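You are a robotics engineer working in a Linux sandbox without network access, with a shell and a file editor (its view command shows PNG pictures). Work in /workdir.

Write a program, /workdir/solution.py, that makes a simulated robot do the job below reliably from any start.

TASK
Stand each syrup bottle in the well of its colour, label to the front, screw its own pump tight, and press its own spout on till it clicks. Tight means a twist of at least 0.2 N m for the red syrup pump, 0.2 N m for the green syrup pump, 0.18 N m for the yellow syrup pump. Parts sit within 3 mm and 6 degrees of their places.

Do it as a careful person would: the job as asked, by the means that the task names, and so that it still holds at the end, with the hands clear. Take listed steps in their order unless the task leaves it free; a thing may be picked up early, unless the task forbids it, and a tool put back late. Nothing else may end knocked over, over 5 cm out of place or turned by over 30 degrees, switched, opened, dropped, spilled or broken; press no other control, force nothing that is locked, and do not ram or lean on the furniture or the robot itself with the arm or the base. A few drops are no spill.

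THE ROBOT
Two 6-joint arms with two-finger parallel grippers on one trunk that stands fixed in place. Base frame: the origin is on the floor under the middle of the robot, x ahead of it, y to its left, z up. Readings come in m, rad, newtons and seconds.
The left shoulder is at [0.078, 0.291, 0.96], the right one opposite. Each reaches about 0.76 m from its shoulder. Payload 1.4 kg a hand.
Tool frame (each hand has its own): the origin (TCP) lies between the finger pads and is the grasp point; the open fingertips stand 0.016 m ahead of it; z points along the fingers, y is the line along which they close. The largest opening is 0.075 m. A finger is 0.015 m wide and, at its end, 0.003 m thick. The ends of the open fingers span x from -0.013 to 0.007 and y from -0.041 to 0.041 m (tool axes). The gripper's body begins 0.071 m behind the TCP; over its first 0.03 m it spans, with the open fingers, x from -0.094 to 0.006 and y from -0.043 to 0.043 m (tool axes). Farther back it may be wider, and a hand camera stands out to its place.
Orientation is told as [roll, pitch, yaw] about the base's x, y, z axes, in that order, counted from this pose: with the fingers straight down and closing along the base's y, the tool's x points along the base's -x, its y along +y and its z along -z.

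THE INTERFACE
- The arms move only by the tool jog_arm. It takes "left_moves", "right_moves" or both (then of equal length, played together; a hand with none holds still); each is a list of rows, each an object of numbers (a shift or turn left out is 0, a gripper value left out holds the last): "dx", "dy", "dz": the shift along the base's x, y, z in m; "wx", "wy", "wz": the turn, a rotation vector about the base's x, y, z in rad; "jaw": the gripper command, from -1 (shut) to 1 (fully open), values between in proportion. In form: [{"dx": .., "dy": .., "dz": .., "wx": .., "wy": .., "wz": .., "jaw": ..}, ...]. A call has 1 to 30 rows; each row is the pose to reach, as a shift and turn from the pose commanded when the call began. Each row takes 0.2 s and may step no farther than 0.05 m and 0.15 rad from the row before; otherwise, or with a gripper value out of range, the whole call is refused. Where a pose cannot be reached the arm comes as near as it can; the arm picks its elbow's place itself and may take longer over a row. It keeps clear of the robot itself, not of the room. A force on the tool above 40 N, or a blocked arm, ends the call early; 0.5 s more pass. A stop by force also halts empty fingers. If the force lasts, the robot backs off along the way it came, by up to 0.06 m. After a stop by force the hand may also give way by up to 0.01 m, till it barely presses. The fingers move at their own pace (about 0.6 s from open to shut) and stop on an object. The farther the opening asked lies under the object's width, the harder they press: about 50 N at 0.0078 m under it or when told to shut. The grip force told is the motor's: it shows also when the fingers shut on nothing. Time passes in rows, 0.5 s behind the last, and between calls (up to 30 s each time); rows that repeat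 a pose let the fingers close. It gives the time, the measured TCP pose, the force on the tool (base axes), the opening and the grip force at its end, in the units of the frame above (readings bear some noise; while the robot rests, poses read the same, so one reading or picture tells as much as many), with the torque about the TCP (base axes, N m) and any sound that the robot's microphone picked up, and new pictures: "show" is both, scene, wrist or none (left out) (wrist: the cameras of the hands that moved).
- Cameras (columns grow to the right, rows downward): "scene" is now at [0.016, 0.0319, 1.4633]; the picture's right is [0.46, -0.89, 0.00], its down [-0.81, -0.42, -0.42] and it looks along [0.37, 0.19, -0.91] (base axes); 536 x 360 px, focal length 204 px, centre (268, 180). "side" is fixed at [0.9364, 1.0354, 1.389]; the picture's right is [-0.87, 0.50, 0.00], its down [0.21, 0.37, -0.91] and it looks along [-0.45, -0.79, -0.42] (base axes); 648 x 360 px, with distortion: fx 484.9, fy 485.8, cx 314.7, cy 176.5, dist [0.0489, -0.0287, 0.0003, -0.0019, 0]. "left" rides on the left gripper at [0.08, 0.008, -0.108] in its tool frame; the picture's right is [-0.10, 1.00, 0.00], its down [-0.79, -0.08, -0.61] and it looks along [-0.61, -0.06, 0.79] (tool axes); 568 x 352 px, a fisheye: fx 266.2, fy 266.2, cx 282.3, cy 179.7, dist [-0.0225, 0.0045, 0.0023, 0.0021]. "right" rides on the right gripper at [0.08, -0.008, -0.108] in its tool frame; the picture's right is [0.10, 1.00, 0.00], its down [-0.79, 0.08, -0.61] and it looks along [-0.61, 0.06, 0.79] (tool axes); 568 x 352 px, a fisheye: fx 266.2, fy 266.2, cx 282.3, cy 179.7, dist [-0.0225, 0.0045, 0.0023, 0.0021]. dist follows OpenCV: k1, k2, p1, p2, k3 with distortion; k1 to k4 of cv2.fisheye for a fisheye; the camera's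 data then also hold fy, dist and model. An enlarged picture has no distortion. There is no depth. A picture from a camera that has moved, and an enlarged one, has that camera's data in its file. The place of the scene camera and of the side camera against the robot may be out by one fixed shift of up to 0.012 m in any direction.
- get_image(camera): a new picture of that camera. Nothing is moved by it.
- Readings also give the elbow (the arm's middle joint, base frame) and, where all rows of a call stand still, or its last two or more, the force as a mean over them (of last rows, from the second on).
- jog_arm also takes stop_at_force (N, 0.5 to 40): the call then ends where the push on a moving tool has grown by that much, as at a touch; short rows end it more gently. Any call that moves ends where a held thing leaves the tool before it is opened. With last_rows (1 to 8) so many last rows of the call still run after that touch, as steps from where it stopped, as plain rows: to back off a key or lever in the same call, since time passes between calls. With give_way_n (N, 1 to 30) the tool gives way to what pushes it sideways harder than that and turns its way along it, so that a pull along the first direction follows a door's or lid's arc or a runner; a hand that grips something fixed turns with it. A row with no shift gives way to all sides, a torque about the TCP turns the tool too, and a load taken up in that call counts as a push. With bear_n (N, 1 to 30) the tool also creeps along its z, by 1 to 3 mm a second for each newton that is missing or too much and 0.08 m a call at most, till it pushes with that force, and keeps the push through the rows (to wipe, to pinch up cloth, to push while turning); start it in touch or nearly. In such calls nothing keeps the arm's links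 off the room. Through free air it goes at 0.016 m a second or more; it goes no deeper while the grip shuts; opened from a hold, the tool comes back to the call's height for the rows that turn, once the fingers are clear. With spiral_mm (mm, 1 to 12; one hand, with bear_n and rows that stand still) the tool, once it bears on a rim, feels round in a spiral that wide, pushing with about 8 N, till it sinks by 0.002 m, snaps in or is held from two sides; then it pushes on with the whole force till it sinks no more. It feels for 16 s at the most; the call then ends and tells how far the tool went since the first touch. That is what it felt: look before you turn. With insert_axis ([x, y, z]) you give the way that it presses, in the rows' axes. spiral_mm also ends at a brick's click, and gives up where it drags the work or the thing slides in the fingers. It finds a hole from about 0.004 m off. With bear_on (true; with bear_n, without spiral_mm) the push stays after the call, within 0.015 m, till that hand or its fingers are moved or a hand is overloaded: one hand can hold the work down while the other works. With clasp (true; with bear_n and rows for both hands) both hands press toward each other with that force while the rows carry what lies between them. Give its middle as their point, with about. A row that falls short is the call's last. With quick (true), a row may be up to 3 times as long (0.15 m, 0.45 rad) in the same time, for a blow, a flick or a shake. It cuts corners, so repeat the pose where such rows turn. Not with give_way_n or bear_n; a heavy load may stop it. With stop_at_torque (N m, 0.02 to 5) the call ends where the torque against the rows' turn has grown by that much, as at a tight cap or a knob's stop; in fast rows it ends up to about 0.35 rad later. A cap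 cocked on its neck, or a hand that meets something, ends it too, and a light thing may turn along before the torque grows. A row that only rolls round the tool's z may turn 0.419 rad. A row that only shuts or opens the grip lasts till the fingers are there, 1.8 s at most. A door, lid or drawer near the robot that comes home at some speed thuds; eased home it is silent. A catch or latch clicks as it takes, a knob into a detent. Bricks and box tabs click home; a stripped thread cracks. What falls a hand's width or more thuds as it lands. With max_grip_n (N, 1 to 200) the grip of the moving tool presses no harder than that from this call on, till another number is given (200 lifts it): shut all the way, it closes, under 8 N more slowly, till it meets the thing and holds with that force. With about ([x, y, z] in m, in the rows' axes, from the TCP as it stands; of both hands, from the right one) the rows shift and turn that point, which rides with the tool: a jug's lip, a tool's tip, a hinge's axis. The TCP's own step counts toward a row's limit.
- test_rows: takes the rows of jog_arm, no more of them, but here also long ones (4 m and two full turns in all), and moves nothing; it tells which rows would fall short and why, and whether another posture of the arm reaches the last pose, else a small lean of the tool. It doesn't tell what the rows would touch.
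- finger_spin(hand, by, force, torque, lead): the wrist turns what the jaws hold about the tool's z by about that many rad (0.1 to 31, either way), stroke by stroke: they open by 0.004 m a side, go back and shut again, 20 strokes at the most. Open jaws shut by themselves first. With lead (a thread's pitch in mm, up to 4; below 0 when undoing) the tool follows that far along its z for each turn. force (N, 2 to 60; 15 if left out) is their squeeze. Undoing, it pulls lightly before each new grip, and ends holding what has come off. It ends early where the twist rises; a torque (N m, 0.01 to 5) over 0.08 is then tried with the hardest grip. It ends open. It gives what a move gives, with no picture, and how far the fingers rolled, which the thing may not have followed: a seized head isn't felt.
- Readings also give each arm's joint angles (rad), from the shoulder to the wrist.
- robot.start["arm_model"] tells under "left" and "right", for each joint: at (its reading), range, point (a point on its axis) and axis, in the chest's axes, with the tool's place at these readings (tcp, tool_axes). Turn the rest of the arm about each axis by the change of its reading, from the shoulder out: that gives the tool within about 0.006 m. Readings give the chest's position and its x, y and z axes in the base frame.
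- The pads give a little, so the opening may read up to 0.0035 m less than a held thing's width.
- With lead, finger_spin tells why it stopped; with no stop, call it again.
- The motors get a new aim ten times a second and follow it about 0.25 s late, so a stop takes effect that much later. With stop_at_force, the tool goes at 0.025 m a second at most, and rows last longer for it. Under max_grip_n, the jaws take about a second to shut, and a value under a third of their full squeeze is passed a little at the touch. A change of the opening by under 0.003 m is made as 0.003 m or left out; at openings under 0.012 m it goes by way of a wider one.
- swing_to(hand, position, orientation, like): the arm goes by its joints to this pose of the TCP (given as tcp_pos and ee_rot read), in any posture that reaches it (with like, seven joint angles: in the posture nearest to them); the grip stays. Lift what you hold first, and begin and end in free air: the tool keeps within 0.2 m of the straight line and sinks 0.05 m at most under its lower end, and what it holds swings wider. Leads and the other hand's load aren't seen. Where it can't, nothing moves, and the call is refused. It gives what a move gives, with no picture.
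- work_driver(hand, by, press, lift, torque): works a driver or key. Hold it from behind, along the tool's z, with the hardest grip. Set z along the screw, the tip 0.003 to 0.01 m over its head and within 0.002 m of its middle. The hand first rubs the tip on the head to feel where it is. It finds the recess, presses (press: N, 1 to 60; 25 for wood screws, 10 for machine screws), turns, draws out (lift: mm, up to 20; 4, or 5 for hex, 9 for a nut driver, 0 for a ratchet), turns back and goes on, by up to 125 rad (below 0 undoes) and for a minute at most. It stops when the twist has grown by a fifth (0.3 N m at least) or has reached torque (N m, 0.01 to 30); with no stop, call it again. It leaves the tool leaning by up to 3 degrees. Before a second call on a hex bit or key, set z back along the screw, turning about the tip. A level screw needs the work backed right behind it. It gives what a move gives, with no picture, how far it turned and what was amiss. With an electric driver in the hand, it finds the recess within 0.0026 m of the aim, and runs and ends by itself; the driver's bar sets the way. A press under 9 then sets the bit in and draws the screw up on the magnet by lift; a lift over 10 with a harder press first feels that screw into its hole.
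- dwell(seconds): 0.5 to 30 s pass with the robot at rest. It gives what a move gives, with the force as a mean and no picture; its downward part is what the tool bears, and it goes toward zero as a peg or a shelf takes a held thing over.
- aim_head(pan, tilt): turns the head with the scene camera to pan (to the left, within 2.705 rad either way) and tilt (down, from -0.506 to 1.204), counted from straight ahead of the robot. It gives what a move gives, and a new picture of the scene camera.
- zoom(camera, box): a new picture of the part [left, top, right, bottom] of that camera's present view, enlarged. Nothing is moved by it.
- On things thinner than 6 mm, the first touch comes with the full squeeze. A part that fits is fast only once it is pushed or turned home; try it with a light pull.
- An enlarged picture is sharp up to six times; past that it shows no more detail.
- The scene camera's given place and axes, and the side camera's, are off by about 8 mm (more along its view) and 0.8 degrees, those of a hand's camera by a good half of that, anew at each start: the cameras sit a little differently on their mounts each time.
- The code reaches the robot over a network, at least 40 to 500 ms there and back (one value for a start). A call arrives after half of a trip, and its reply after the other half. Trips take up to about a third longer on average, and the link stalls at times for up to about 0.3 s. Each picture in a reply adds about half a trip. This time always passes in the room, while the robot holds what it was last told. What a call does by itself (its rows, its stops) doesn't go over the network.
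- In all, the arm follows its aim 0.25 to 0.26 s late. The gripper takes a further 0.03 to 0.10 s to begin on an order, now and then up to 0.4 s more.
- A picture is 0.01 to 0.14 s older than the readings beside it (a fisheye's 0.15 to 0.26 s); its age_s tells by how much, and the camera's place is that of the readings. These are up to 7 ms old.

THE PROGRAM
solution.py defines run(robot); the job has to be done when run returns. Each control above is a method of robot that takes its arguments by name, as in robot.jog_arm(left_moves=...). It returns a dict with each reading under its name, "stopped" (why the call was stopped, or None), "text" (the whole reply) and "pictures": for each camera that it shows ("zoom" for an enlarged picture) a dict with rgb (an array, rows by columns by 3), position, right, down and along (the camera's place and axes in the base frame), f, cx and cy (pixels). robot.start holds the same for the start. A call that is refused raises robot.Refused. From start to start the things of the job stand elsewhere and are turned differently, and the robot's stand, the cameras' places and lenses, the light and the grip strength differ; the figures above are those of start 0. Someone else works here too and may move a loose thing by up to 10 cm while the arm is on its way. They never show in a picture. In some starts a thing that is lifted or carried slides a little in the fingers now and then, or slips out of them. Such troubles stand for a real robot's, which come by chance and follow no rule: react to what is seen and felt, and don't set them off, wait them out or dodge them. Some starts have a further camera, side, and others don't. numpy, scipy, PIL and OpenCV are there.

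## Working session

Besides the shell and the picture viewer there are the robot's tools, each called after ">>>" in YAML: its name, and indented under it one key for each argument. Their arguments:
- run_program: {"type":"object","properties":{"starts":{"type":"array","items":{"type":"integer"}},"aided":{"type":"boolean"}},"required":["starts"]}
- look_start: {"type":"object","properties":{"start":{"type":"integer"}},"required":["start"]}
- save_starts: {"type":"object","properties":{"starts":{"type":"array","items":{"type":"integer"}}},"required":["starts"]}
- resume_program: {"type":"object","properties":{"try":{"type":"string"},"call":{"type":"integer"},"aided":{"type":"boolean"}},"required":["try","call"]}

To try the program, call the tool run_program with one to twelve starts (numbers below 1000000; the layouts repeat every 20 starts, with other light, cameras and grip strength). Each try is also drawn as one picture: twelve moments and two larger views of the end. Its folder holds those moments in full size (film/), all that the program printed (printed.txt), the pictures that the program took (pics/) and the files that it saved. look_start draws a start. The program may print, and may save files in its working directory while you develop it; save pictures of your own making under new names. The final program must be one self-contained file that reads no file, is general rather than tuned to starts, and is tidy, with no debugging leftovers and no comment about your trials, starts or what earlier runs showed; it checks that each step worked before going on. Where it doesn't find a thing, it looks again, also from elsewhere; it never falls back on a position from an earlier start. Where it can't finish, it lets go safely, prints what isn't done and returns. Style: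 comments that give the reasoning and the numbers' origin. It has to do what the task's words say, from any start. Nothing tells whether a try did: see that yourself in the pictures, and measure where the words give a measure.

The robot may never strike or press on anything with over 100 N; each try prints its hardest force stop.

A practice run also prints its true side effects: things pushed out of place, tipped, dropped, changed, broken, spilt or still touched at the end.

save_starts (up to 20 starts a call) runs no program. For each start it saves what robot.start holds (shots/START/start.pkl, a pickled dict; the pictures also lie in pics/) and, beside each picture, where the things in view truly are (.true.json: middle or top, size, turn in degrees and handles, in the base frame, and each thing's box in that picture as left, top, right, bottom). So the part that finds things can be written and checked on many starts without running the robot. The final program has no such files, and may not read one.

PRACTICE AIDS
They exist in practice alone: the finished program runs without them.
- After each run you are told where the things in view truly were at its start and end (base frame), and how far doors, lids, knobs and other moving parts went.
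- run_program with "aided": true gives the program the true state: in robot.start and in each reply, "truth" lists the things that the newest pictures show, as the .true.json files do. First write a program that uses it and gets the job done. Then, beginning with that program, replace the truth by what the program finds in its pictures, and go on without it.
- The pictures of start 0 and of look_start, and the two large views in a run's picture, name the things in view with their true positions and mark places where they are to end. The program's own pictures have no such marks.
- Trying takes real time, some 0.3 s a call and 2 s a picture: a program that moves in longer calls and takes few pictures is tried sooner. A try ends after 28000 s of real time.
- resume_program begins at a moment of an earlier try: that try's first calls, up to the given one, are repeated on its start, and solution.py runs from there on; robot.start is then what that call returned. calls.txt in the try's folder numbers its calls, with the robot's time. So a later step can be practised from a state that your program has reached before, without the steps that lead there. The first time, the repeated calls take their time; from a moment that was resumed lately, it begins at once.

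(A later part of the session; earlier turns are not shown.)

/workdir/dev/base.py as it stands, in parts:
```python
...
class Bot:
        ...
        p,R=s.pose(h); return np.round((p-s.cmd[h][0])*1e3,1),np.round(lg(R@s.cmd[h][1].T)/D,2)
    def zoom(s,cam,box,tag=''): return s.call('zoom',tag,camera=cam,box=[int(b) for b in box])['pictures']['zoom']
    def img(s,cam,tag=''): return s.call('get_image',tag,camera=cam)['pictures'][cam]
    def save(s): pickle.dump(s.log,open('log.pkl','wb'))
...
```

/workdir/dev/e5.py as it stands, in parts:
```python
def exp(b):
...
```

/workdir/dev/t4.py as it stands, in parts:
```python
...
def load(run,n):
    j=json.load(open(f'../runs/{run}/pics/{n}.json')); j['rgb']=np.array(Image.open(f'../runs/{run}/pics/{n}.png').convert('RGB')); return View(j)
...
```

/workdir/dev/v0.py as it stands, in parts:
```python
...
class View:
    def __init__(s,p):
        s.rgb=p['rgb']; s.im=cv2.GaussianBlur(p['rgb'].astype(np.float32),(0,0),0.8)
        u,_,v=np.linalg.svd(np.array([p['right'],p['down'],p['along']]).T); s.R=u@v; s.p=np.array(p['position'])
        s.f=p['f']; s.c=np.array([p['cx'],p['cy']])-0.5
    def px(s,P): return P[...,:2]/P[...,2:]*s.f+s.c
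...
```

View /workdir/tmp/a.png

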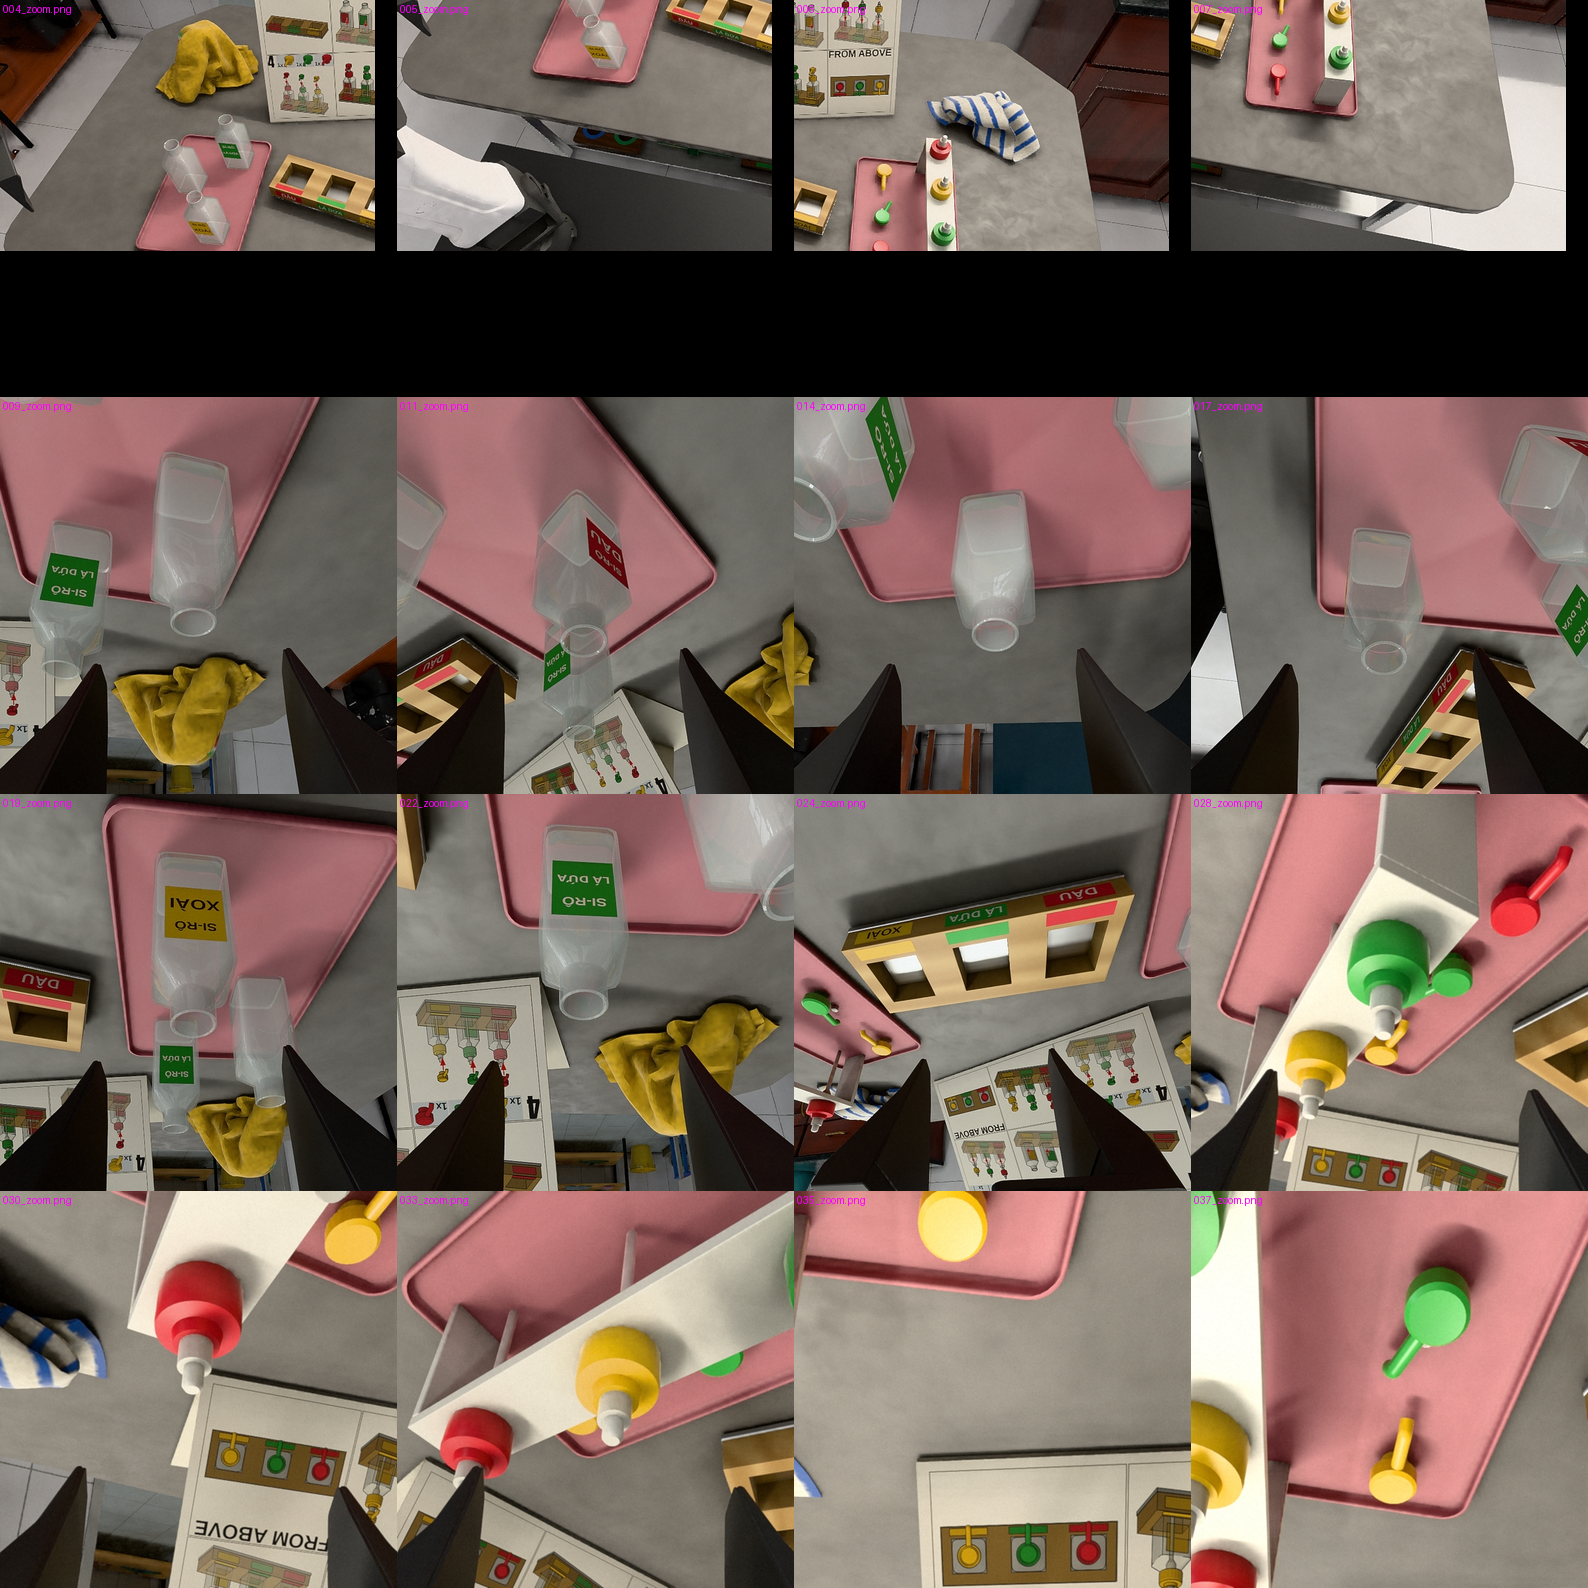

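```bash
mkdir -p /workdir/src; cd /workdir; cat > src/a_geom.py <<'E'
import itertools
from collections import namedtuple

import cv2
import numpy as np
from scipy.spatial.transform import Rotation

MM = 1e-3
DEG = np.pi / 180
COLOURS = ("red", "green", "yellow")
UP = np.array([0.0, 0.0, 1.0])


# ---------------------------------------------------------------- poses (4 x 4 matrices)

def turn(vector):
    return Rotation.from_rotvec(vector).as_matrix()


def turn_vector(matrix):
    return Rotation.from_matrix(matrix[:3, :3]).as_rotvec()


def frame(place=(0, 0, 0), axes=np.eye(3)):
    pose = np.eye(4)
    pose[:3, :3], pose[:3, 3] = axes, place
    return pose


def upright(place, yaw=0.0):
    return frame(place, turn(yaw * UP))


def inverse(pose):
    return frame(-pose[:3, :3].T @ pose[:3, 3], pose[:3, :3].T)


def carry(pose, points):
    return np.asarray(points) @ pose[:3, :3].T + pose[:3, 3]


def shifted(pose, shift):
    return frame(shift) @ pose


def unit(vector):
    return vector / np.linalg.norm(vector, axis=-1, keepdims=True)


def wrap(angle):
    return (angle + np.pi) % (2 * np.pi) - np.pi


def heading(angle):
    return np.array([np.cos(angle), np.sin(angle), 0.0])


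def yaw_of(pose):
    """The turn about the vertical of a pose that is nearly upright."""
    return np.arctan2(pose[1, 0] - pose[0, 1], pose[0, 0] + pose[1, 1])


def swing(start, end):
    """The smallest rotation that takes one direction to another."""
    axis = np.cross(unit(start), unit(end))
    size = np.linalg.norm(axis)
    return turn(axis * np.arctan2(size, unit(start) @ unit(end)) / max(size, 1e-12))


def lean_of(pose):
    return np.arccos(np.clip(pose[2, 2], -1, 1))


def apart(a, b):
    """The distance and the angle between two poses."""
    return np.linalg.norm(a[:3, 3] - b[:3, 3]), np.linalg.norm(turn_vector(inverse(a) @ b))


E
cat > src/b_shapes.py <<'E'
# ---------------------------------------------------------------- the things' shapes
#
# A shape is a list of convex pieces, each a cloud of points with a paint. All sizes are in mm,
# measured in enlarged pictures. A thing's z is up and its x points from its front to its back.
# A piece hides the outline of the pieces of its own and of lower layers. One with a `facing`
# is flat and shows from that side only. The paint "edge" stands for any contrast at all, and a
# "cover" only hides.

Piece = namedtuple("Piece", "points paint layer facing")

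WELL_PITCH = 85 * MM
WELL_DEPTH = 33 * MM
STAND_HEIGHT = 37 * MM
BOTTLE_WIDTH = 48 * MM
BOTTLE_HEIGHT = 120 * MM
COLLAR_WIDTH = 34 * MM
TUBE_LENGTH = 95 * MM           # below the collar's lower edge, the pump's origin
PUMP_HEIGHT = 44 * MM           # above it
HEAD_WIDTH = 28 * MM
SPOUT_HEIGHT = 21.5 * MM


def piece(points, paint, layer=0, facing=None):
    return Piece(np.array(points, float) * MM, paint, layer, facing)


def ring(radius, z, square=0.0):
    """A circle, or with `square` a square of that half-width whose corners have that radius."""
    angles = (np.arange(48) + 0.5) * np.pi / 24
    around = np.c_[np.cos(angles), np.sin(angles)]
    return np.c_[around * radius + np.sign(around) * max(square - radius, 0), np.full(48, z)]


def drum(radius, low, high):
    return np.vstack([ring(radius, low), ring(radius, high)])


def rod(start, end, radius):
    circle = ring(radius, 0) @ swing(UP, np.subtract(end, start)).T
    return np.vstack([circle + start, circle + end])


def box(xs, ys, zs):
    return np.array(list(itertools.product(xs, ys, zs)), float)


def placed(shape, pose, paint=None, rise=0):
    """A shape as a part of a larger one."""
    return [Piece(carry(pose, p.points), paint or p.paint, p.layer + rise,
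                  None if p.facing is None else pose[:3, :3] @ p.facing) for p in shape]


def well(colour):
    """Where a bottle's foot belongs, seen from the middle of the stand's top."""
    return frame([0, (1 - COLOURS.index(colour)) * WELL_PITCH, -WELL_DEPTH])


def stand_shape():
    shape = [piece(box((-41, 41), (-124, 124), (-32, 0)), "wood"),
             piece(box((-41, 41), (-124, 124), (0,)), "edge", 1)]
    for colour in COLOURS:
        y = well(colour)[1, 3] / MM
        shape += [piece(box((-24.85, 24.85), (y - 24.85, y + 24.85), (0,)), "edge", 2),
                  piece(box((-39, -29), (y - 27, y + 27), (0,)), colour, 2),
                  piece(box((-41,), (y - 27, y + 27), (-27, -8)), colour, 2, (-1, 0, 0))]
    return shape


def bottle_shape(colour=None):
    """The bottle from its foot up; without a colour, the glass alone."""
    shape = [piece(np.vstack([ring(5, 0, 24), ring(5, 88, 24), ring(13.5, 104)]), "glass"),
             piece(drum(13.5, 104, 120), "glass"),
             piece(ring(13.5, 120), "glass", 1)]
    if colour:
        shape.append(piece(box((-24.2,), (-18, 18), (39, 85)), colour, 2, (-1, 0, 0)))
    return shape


def pump_shape(colour):
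    return [piece(drum(3, -95, -24), "edge"),
            piece(np.vstack([drum(7, -17, 0), ring(3, -24)]), "cover"),
            piece(drum(17, 0, 18.5), colour, 1),
            piece(drum(10, 18.5, 24), colour, 1),
            piece(drum(6.5, 24, 35), "edge", 2),
            piece(np.vstack([drum(4, 35, 43), ring(2.8, 44)]), "edge", 2)]


def spout_shape(colour):
    return [piece(drum(8, 0, 13), colour),
            piece(drum(14, 13, 21.5), colour),
            piece(rod((-12, 0, 16), (-34, 0, 16), 3.5), colour),
            piece(rod((-34, 0, 16), (-41, 0, 10), 3.2), colour)]


def rack_shape():
    return [piece(box((-120, 120), (-22, 22), (-8, 0)), "glass")]


def finger_shape(opening):
    """Both fingers in the tool's frame: the thin end, and the wedge behind it."""
    shape = []
    for side in (-1, 1):
        def cut(z, back, thick):
            return box((back, 5), side * (opening / MM / 2 + np.array([0, thick])), (z,))
        knee = cut(-10.5, -26, 7.8)
        shape += [piece(np.vstack([cut(16, -5.5, 3), cut(2, -19, 5.5), knee]), "black"),
                  piece(np.vstack([knee, cut(-50, -52, 24)]), "black")]
    return shape


def outline(shape, eye, step):
    """Points on the shape's edges as they show from `eye`, about `step` apart.

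    Gives the points, their tangents and their paints. A convex piece's edge is the hull of its
    picture; that is taken through a lens aimed at the shape, so that no point lies behind it.
    """
    lens = swing(UP, unit(np.vstack([p.points for p in shape]) - eye).mean(0))

    def flat(points):
        rays = (points - eye) @ lens
        return rays[:, :2] / np.maximum(rays[:, 2:], 1e-3)

    loops = []
    for p in shape:
        if p.facing is None or unit(eye - p.points.mean(0)) @ p.facing > 0.15:
            hull = cv2.convexHull(np.float32(flat(p.points) * 1e3), returnPoints=False)[:, 0]
            loop = p.points[np.r_[hull, hull[0]]]
            corners = flat(loop)
            outward = unit(np.diff(corners, axis=0) @ [[0, -1], [1, 0]] + 1e-12)
            loops.append((p, loop, outward, (outward * corners[1:]).sum(1)))
    points, tangents, paints = [np.zeros((0, 3))], [np.zeros((0, 3))], []
    for p, loop, _, _ in loops:
        if p.paint == "cover":
            continue
        run = np.r_[0, np.cumsum(np.linalg.norm(np.diff(loop, axis=0), axis=1))]
        stops = np.arange(step / 2, run[-1], step)
        side = np.searchsorted(run, stops) - 1
        along = unit(loop[side + 1] - loop[side])
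        spots = loop[side] + along * (stops - run[side])[:, None]
        seen = np.ones(len(spots), bool)
        margin = 0.5 * MM / np.linalg.norm(spots.mean(0) - eye)
        for other, _, outward, reach in loops:
            if other is not p and other.layer >= p.layer:
                seen &= (flat(spots) @ outward.T - reach).max(1) > margin
        points.append(spots[seen])
        tangents.append(along[seen])
        paints += [p.paint] * seen.sum()
    return np.vstack(points), np.vstack(tangents), np.array(paints)


E
cat > src/c_vision.py <<'E'
# ---------------------------------------------------------------- fitting shapes to pictures

Fit = namedtuple("Fit", "pose score shown")
PAINTS = COLOURS + ("wood", "glass", "black")
SEARCHED = 160          # outline points that a coarse search scores
NO_FIT = Fit(None, 0.0, 0.0)


def ramp(values, low, high):
    return np.clip((values - low) / (high - low), 0, 1)


def freedom(lean, yaw, across, height, pivot=(0, 0, 0)):
    """How far a pose may be out, as one-sigma twists in the thing's own frame."""
    twists = np.diag([lean, lean, yaw, across, across, height])
    twists[3:, :3] = np.cross(pivot, twists[:3, :3].T).T
    return twists


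def twisted(pose, twist):
    return pose @ frame(twist[3:], turn(twist[:3]))


class View:
    """A picture without distortion. Poses in it are told in the camera's frame."""

    def __init__(self, picture):
        self.focal = picture["f"]
        self.centre = np.array([picture["cx"], picture["cy"]]) - 0.5
        left, _, right = np.linalg.svd(np.c_[picture["right"], picture["down"], picture["along"]])
        self.camera = frame(picture["position"], left @ right)
        self.rgb = cv2.GaussianBlur(np.float32(picture["rgb"]), (0, 0), 0.8)
        self.size = np.array(self.rgb.shape[1::-1])
        self.open = np.ones(self.rgb.shape[:2], np.uint8)
        self.maps = self.paint_maps()

    def paint_maps(self):
        """For each paint, a picture that is higher by about 1 inside it than outside."""
        # The table, the card and the floor are grey, which tells the light's cast.
        pixels = self.rgb[::4, ::4].reshape(-1, 3)
        top, low = pixels.max(1), pixels.min(1)
        grey = pixels[(low > 45) & (top < 240) & (low > 0.8 * top)]
        cast = np.median(grey / grey.mean(1, keepdims=True), 0) if len(grey) > 200 else np.ones(3)
        r, g, b = cv2.split(self.rgb / np.float32(cast))
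        top, low = np.maximum(np.maximum(r, g), b) + 8, np.minimum(np.minimum(r, g), b) + 8
        # Hue is the colour's lead over the other channels as a share of the brightness, so
        # shade leaves it alone. The pink trays reach 0.3 in red and the wood 0.45 in yellow.
        warm = (np.minimum(r, g) - b) / top
        tan = ramp(r - g, -0.04 * top, 0.02 * top)
        return {"red": ramp((r - np.maximum(g, b)) / top, 0.3, 0.5) * ramp(warm, 0.3, 0.2),
                "green": ramp((g - np.maximum(r, b)) / top, 0.1, 0.3),
                "yellow": ramp(warm, 0.36, 0.54) * tan,
                "wood": ramp(warm, 0.06, 0.18) * tan,
                # Frosted glass adds a white haze, which lifts the darkest channel by a tenth.
                "glass": np.log(low) / 0.12,
                "black": -np.log(top) / 0.6}

    def project(self, points):
        return points[..., :2] / np.maximum(points[..., 2:], 1e-3) * self.focal + self.centre

    def ray(self, pixel):
        return np.r_[(pixel - self.centre) / self.focal, 1]

    def hide(self, shape, pose, margin=1.5 * MM):
        """Leaves what lies behind this shape out of all later fits."""
        for p in shape:
            points = carry(pose, p.points)
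            if points[:, 2].min() > 0.01:
                hull = cv2.convexHull(np.int32(self.project(points)))
                cv2.fillConvexPoly(self.open, hull, 0)
                width = 2 * margin * self.focal / points[:, 2].mean()
                cv2.polylines(self.open, [hull], True, 0, max(1, int(width)))

    def shows(self, pixels):
        spots = np.clip(np.int32(pixels + 0.5), 0, self.size - 1)
        inside = ((pixels > 2) & (pixels < self.size - 3)).all(-1)
        return inside & (self.open[spots[..., 1], spots[..., 0]] > 0)

    def edges(self, shape, pose, step):
        """The outline's points, their pixels, their outward normals there and their paints."""
        points, tangents, paints = outline(shape, inverse(pose)[:3, 3], step)
        ahead = carry(pose, points)[:, 2] > 0.02
        points, tangents, paints = points[ahead], tangents[ahead], paints[ahead]
        pixels = self.project(carry(pose, points))
        along = self.project(carry(pose, points + 0.1 * MM * tangents)) - pixels
        return points, pixels, unit(along @ [[0, -1], [1, 0]] + 1e-12), paints

    def contrast(self, shape, pose, twists, reach):
        """For each twist of the pose, how well the paints end where the outline says.

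        The paints are compared `reach` inside and outside of the outline.
        """
        points, _, normals, paints = self.edges(shape, pose, 2 * MM)
        chosen = np.flatnonzero(np.isin(paints, PAINTS))
        if len(chosen) < 8:
            return np.zeros(len(twists))
        chosen = chosen[::len(chosen) // SEARCHED + 1]
        points, normals, paints = points[chosen], normals[chosen], paints[chosen]
        spread = max(1.0, reach * self.focal / np.median(carry(pose, points)[:, 2]))
        axes = np.float32(pose[:3, :3] @ turn(twists[:, :3]))
        places = np.float32(carry(pose, twists[:, 3:]))
        total, weights = 0.0, 0.0
        for paint in set(paints):
            mine = paints == paint
            pixels = np.float32(self.project(
                np.float32(points[mine]) @ axes.transpose(0, 2, 1) + places[:, None]))
            level = self.blurred(paint, spread / 2)
            inner, outer = (cv2.remap(level, pixels + np.float32(s * spread * normals[mine]), None,
                                      cv2.INTER_LINEAR, borderMode=cv2.BORDER_REPLICATE)
                            for s in (-1, 1))
            # Chance edges match glass far more often than they match a colour.
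            weight = 0.5 if paint in ("glass", "wood") else 1.0
            total += weight * (np.clip(inner - outer, -0.3, 1) * self.shows(pixels)).sum(1)
            weights += weight * mine.sum()
        return total / weights

    def blurred(self, paint, sigma):
        key = (paint, round(2 * np.log2(sigma)))
        if key not in self.maps:
            self.maps[key] = cv2.GaussianBlur(self.maps[paint], (0, 0), 2 ** (key[1] / 2))
        return self.maps[key]

    def search(self, shape, pose, free, tries):
        """The best pose within about 2.5 sigma: random poses, then ever finer ones near the best."""
        chance = np.random.default_rng(0)
        amounts = chance.normal(size=(tries, 6)) * 1.2
        amounts[0] = 0
        arm = np.ptp(np.vstack([p.points for p in shape]), axis=0).max() / 2
        moves = np.linalg.norm(free[3:], axis=0) + arm * np.linalg.norm(free[:3], axis=0)
        for reach in (3 * MM, 2.4 * MM, 1.8 * MM, 1.3 * MM, 1 * MM):
            scores = self.contrast(shape, pose, amounts @ free.T, reach)
            scores -= 0.004 * (amounts ** 2).sum(1)
            best = amounts[np.argsort(-scores)[:16]]
            steps = np.minimum(0.5, 0.8 * reach / np.maximum(moves, 1e-9))
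            amounts = np.repeat(best, min(60, tries // 16), 0)
            amounts = np.vstack([best, amounts + chance.normal(size=amounts.shape) * steps])
        return twisted(pose, free @ best[0]), scores.max()

    def nearest_edges(self, pixels, normals, paints, span):
        """How far along each normal the fitting edge lies, and whether there is one."""
        offsets = np.arange(-span - 2, span + 2.1, 0.5)
        lines = pixels[:, None] + offsets[:, None] * normals[:, None]
        sideways = (normals @ [[0, 1], [-1, 0]])[:, None]

        def profile(image):
            return sum(cv2.remap(image, np.float32(lines + s * sideways), None, cv2.INTER_LINEAR,
                                 borderMode=cv2.BORDER_REPLICATE) for s in (-1.5, 0, 1.5)) / 3

        rgb = profile(self.rgb)
        slope = np.linalg.norm(rgb[:, 5:-3] - rgb[:, 3:-5], axis=2)
        merit = ramp(slope, 2, 14)
        for paint in set(paints) & set(PAINTS):
            mine = paints == paint
            level = profile(self.maps[paint])[mine]
            merit[mine] = ramp(level[:, :-8] - level[:, 8:], 0.1, 0.7)
            if paint == "glass":
                slope[mine] = level[:, 3:-5] - level[:, 5:-3]
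        before, here, after = slope[:, :-2], slope[:, 1:-1], slope[:, 2:]
        offsets = offsets[5:-5]
        merit = merit[:, 1:-1] * (here >= before) * (here > after)
        merit *= (0.7 + 0.3 * here / (here.max(1, keepdims=True) + 1e-6))
        merit *= np.exp(-(offsets / span) ** 2)
        at = np.arange(len(pixels)), merit.argmax(1)
        peak = (before - after)[at] / np.minimum((before - 2 * here + after)[at], -1e-6)
        return offsets[at[1]] + np.clip(peak, -1, 1) / 4, merit[at] > 0.08

    def refine(self, shape, pose, expected, free):
        """Draws the outline onto the picture's edges, to a part of a pixel."""
        stiffness = np.linalg.inv(free @ free.T + 1e-12 * np.eye(6))
        depth = np.linalg.norm(carry(pose, shape[0].points.mean(0)))
        step = np.clip(6 * depth / self.focal, 1 * MM, 4 * MM)
        for span in (8, 6, 4, 3, 2.5, 2.5):
            points, pixels, normals, paints = self.edges(shape, pose, step)
            shown = self.shows(pixels)
            if shown.sum() < 20:
                return NO_FIT
            points, pixels, normals, paints = (a[shown] for a in (points, pixels, normals, paints))
            offsets, found = self.nearest_edges(pixels, normals, paints, span)
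            target = (normals * pixels).sum(1) + offsets
            # Neighbouring points err together, so each counts as if good to 1.5 px only, and
            # the faint, doubled edges of glass to 3 px.
            trust = found / np.where(paints == "glass", 3.0, 1.5) ** 2
            for _ in range(4):
                seen = carry(pose, points)
                miss = target - (normals * self.project(seen)).sum(1)
                pull = np.c_[normals, -(normals * seen[:, :2]).sum(1) / seen[:, 2]]
                pull = (pull * self.focal / seen[:, 2:]) @ pose[:3, :3]
                slopes = np.c_[np.cross(points, pull), pull]
                weights = trust / (1 + (miss / (span / 4)) ** 2)
                back = inverse(pose) @ expected
                pose = twisted(pose, np.linalg.solve(
                    slopes.T * weights @ slopes + stiffness,
                    slopes.T * weights @ miss + stiffness @ np.r_[turn_vector(back), back[:3, 3]]))
        # The surest paint that is in view decides how good the fit is.
        judges = np.isin(paints, COLOURS)
        if judges.sum() < 20:
            judges = np.ones(len(paints), bool)
        return Fit(pose, (found & (abs(miss) < 1.5))[judges].mean(), shown.mean())

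    def find(self, shape, expected, free, tries=3000):
        return self.refine(shape, self.search(shape, expected, free, tries)[0], expected, free)


E
cat > dev/lib.py <<'E'
import glob,pickle,json,time
from PIL import Image
for _f in sorted(glob.glob('/workdir/src/[a-y]_*.py')): exec(compile(open(_f).read(),_f,'exec'))
np.set_printoptions(precision=4,suppress=True,linewidth=200)
def draw(v,items,txt='',sc=1):
    im=np.clip(v.rgb,0,255).astype(np.uint8).copy(); im[v.open==0]//=2
    if sc!=1: im=cv2.resize(im,None,fx=sc,fy=sc,interpolation=cv2.INTER_CUBIC)
    for sh,T in items:
        if T is None: continue
        for u in v.edges(sh,T,np.linalg.norm(T[:3,3])/v.focal*7/sc)[1]:
            if abs(u).max()<5000: cv2.circle(im,tuple(np.round(((u+.5)*sc-.5)*16).astype(int)),12,(0,0,255),-1,cv2.LINE_AA,4)
    cv2.putText(im,txt,(4,18),0,0.6,(255,0,255),2)
    return im
def grid(ims,cols,sc=1,out='/workdir/tmp/a.png'):
    h=max(i.shape[0] for i in ims);w=max(i.shape[1] for i in ims)
    W=np.zeros((h*((len(ims)+cols-1)//cols),w*min(cols,len(ims)),3),np.uint8)
    for k,i in enumerate(ims): W[k//cols*h:k//cols*h+i.shape[0],k%cols*w:k%cols*w+i.shape[1]]=i
    Image.fromarray(cv2.resize(W,None,fx=sc,fy=sc,interpolation=cv2.INTER_AREA)).save(out)
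def true_pose(t):
    n=t['name']; c=np.array(t['centre']); y=(t['yaw']+90)*DEG
    if 'stand' in n: return upright([c[0],c[1],0.767],y)
    if 'bottle' in n: return upright(c-[0,0,0.06],y)
    if 'spout' in n: return upright(c-[0,0,0.011]+0.0145*heading(y)*0,y)
    return upright(c+[0,0,0.0255],y)
def shape_of(n):
    c=n.split()[0]
    return stand_shape() if 'stand' in n else bottle_shape(c) if 'bottle' in n else spout_shape(c) if 'spout' in n else pump_shape(c)
def pic(run,n):
    j=json.load(open(f'/workdir/runs/{run}/pics/{n}.json')); j['rgb']=np.array(Image.open(f'/workdir/runs/{run}/pics/{n}.png').convert('RGB')); return j
E
cat > dev/t5.py <<'E'
from lib import *
import sys
ims=[];keep=[]
for run in sys.argv[1:]:
  L=pickle.load(open(f'../runs/{run}/log.pkl','rb')); T={}
  for n,k,r in L:
    for t in r.get('truth') or []: T[t['name']]=t
  for i,(n,k,r) in enumerate(L):
    name=n.split(':')[-1]
    if name not in T: continue
    v=View(r['pictures']['zoom']); sh=shape_of(name); E=inverse(v.camera)@true_pose(T[name]); t0=time.time()
    f=v.find(sh,E,freedom(3*DEG,3*DEG,0.015,0.01,np.vstack([p.points for p in sh]).mean(0)),8000)
    if f.pose is not None:
        W=v.camera@f.pose; print(i,name,'%.2f %.2f'%(f.score,f.shown),np.round((W[:3,3]-true_pose(T[name])[:3,3])*1e3,1),np.round(turn_vector(W@inverse(true_pose(T[name])))/DEG,1),'%.2fs'%(time.time()-t0))
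        keep.append((name,r['pictures']['zoom'],f))
    ims.append(draw(v,[(sh,f.pose)],f'{i} {f.score:.2f}'))
pickle.dump([(n,p,tuple(f)) for n,p,f in keep],open('../tmp/keep.pkl','wb'))
grid(ims[:16],4,0.75)
E
cd dev; python3 t5.py 009_start14
```

```text
9 red syrup bottle 0.81 1.00 [4.3 0.5 1.2] [ 0.3 -0.2 -3.2] 0.13s
11 red syrup bottle 0.96 1.00 [ 0.5 -6.4 -4.2] [-1.   0.5 -3.7] 0.15s
13 red syrup bottle 0.83 1.00 [-3.1 -0.1  3.7] [ 0.7  1.2 -1.8] 0.10s
15 yellow syrup bottle 0.70 1.00 [-1.2 -6.5  1.4] [-0.2  0.5 -1.2] 0.11s
17 yellow syrup bottle 1.00 1.00 [ 5.9 -0.4 -8.8] [ 0.1  1.1 -1.8] 0.16s
19 green syrup bottle 1.00 1.00 [  0.2  -1.3 -10. ] [ 0.1  1.6 -2.5] 0.16s
21 syrup stand 0.54 1.00 [-2.1  0.3  3.8] [ 0.1  0.8 -2. ] 0.19s
24 green syrup pump 0.83 1.00 [  0.    1.9 -10.4] [-0.6  4.3 -0.1] 0.08s
26 red syrup pump 0.87 0.74 [ -2.3   1.4 -11.4] [ 0.   5.  -0.3] 0.08s
28 yellow syrup pump 0.57 1.00 [-6.5  4.5 -8.3] [ 3.9  1.4 -0.2] 0.09s
30 yellow pump spout 0.04 1.00 [ 2.7 -9.7  0.5] [0.1 0.  0. ] 0.08s
32 green pump spout 0.85 1.00 [-10.6   8.3  -6.8] [ 0.3 -0.4 -0.7] 0.08s
34 red pump spout 0.70 1.00 [ 11.6  -3.8 -10.8] [ 0.   2.2 -0.9] 0.09s
36 red pump spout 0.58 1.00 [19.3 -1.1 -9.3] [ 0.3  3.4 -0.4] 0.09s
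38 red pump spout 0.72 1.00 [  4.1 -10.7 -11.8] [-0.7  2.9 -0.2] 0.09s
```

View /workdir/tmp/a.png

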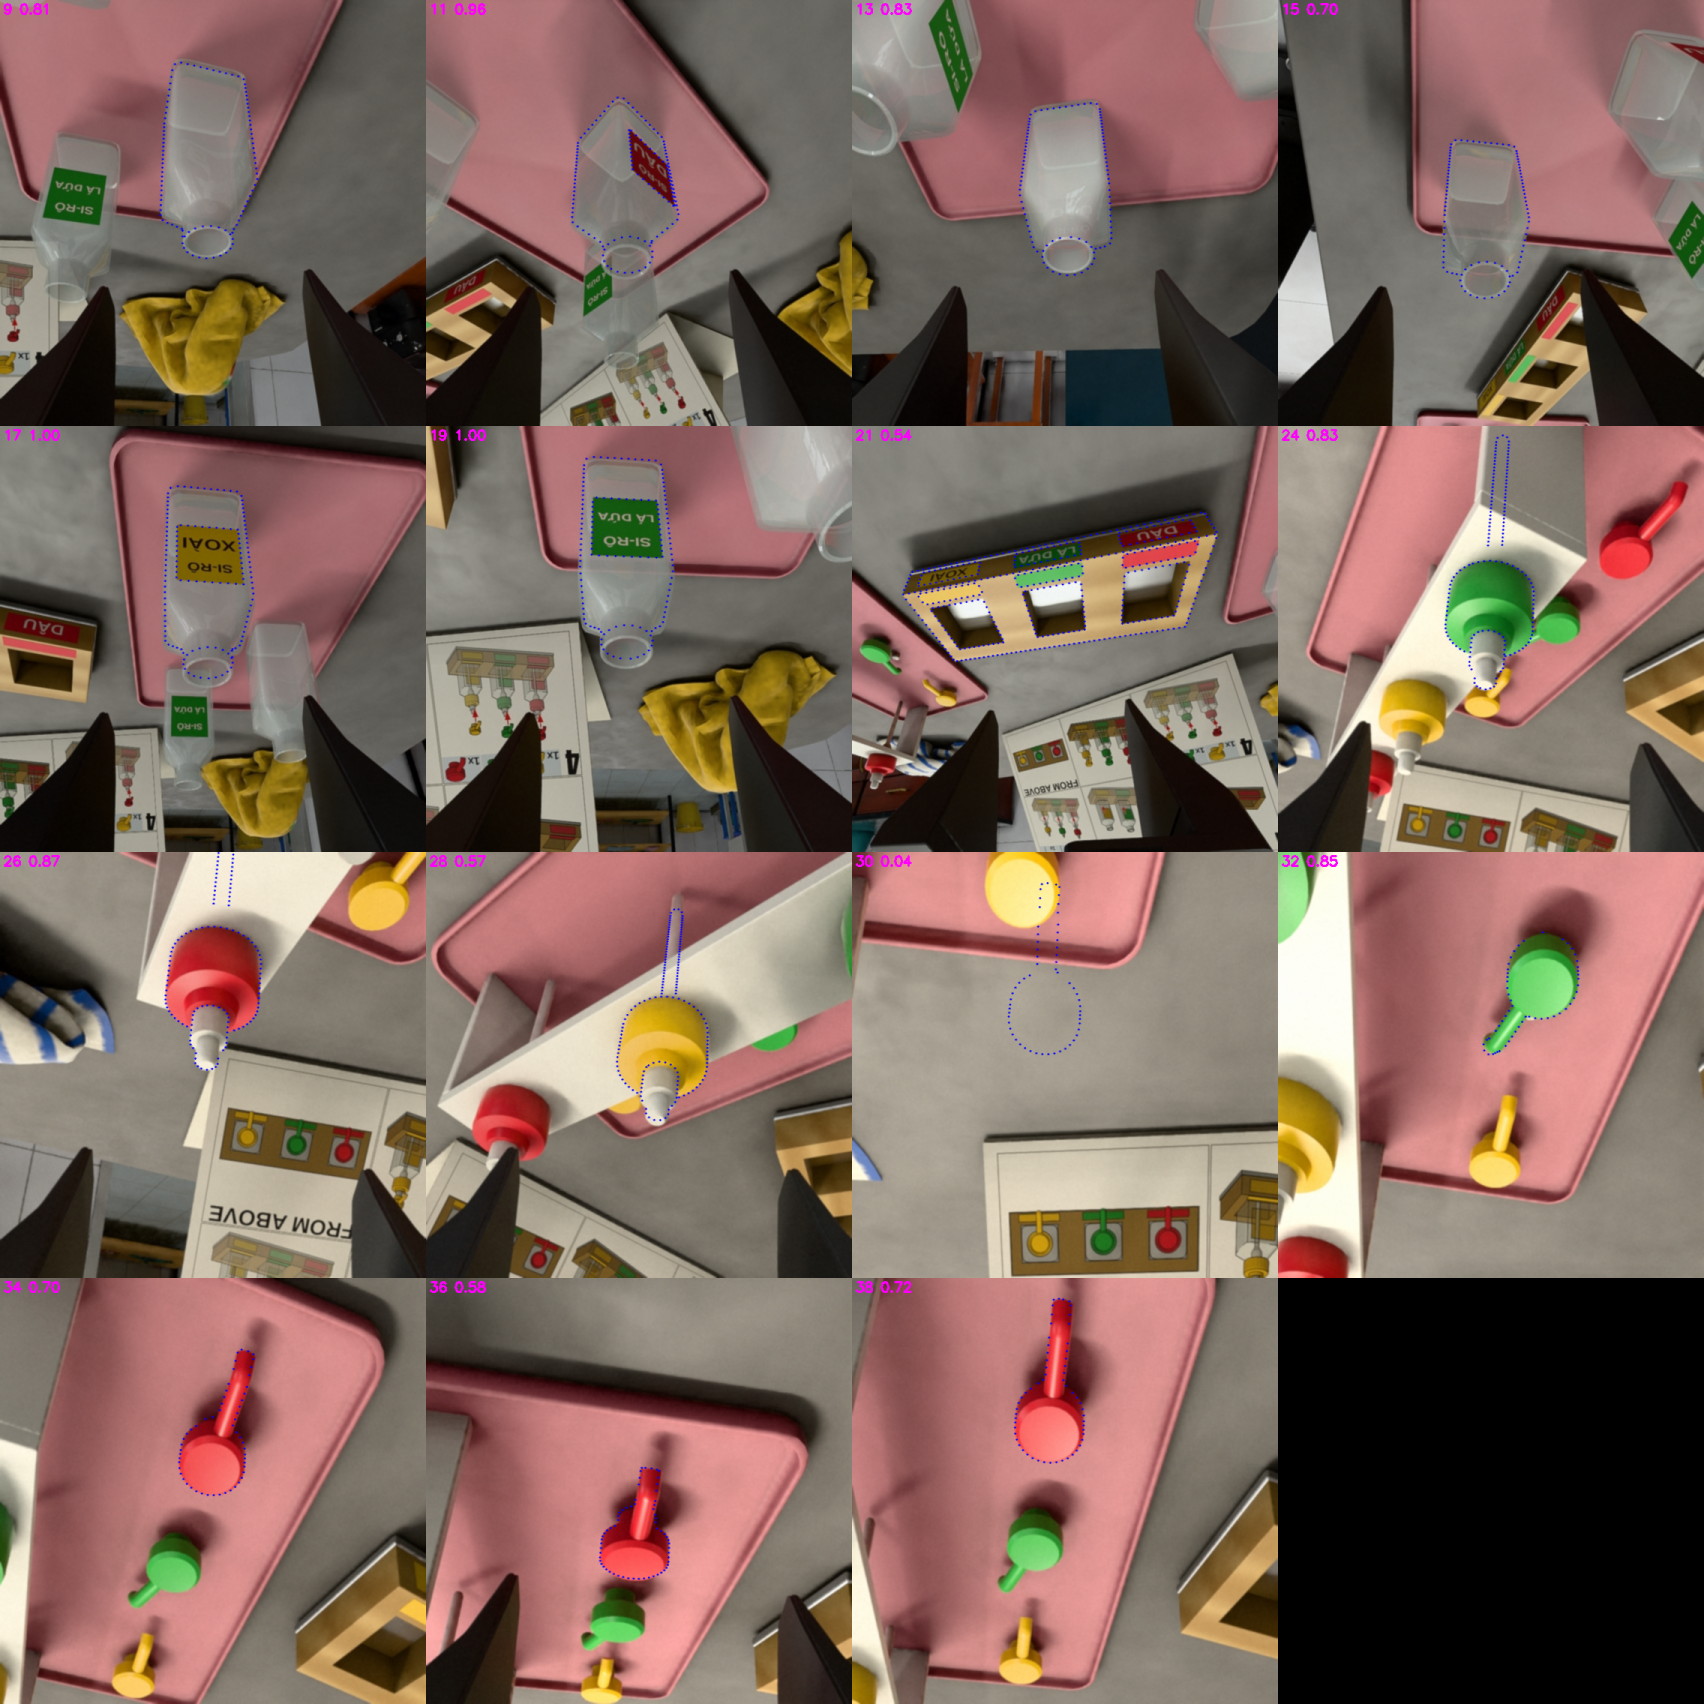

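```bash
cd /workdir; ls; ls src dev runs tmp; wc -l src/* dev/*
```

```text
dev
pics
runs
shots
solution.py
src
start0
tmp
dev:
base.py
e1.py
e2.py
e3.py
e4.py
e5.py
kin.py
lib.py
look.py
mont.py
reach.py
rect.py
summ.py
summ2.py
t1.py
t2.py
t3.py
t4.py
t5.py
v0.py

runs:
002_start1
003_start7
004_start7
005_start7
006_start7
007_start2
007_start5
007_start7
007_start8
008_start100
008_start1008
008_start14
008_start22
008_start38
008_start51
009_start14

src:
a_geom.py
b_shapes.py
c_vision.py

tmp:
a.png
keep.pkl
scenes0.png
scenes1.png
summ.txt
   78 src/a_geom.py
  150 src/b_shapes.py
  203 src/c_vision.py
   43 dev/base.py
   29 dev/e1.py
   46 dev/e2.py
   25 dev/e3.py
   12 dev/e4.py
   33 dev/e5.py
   36 dev/kin.py
   29 dev/lib.py
    6 dev/look.py
   13 dev/mont.py
   21 dev/reach.py
   11 dev/rect.py
   10 dev/summ.py
   10 dev/summ2.py
   28 dev/t1.py
   25 dev/t2.py
   35 dev/t3.py
   29 dev/t4.py
   18 dev/t5.py
   55 dev/v0.py
  945 total
```

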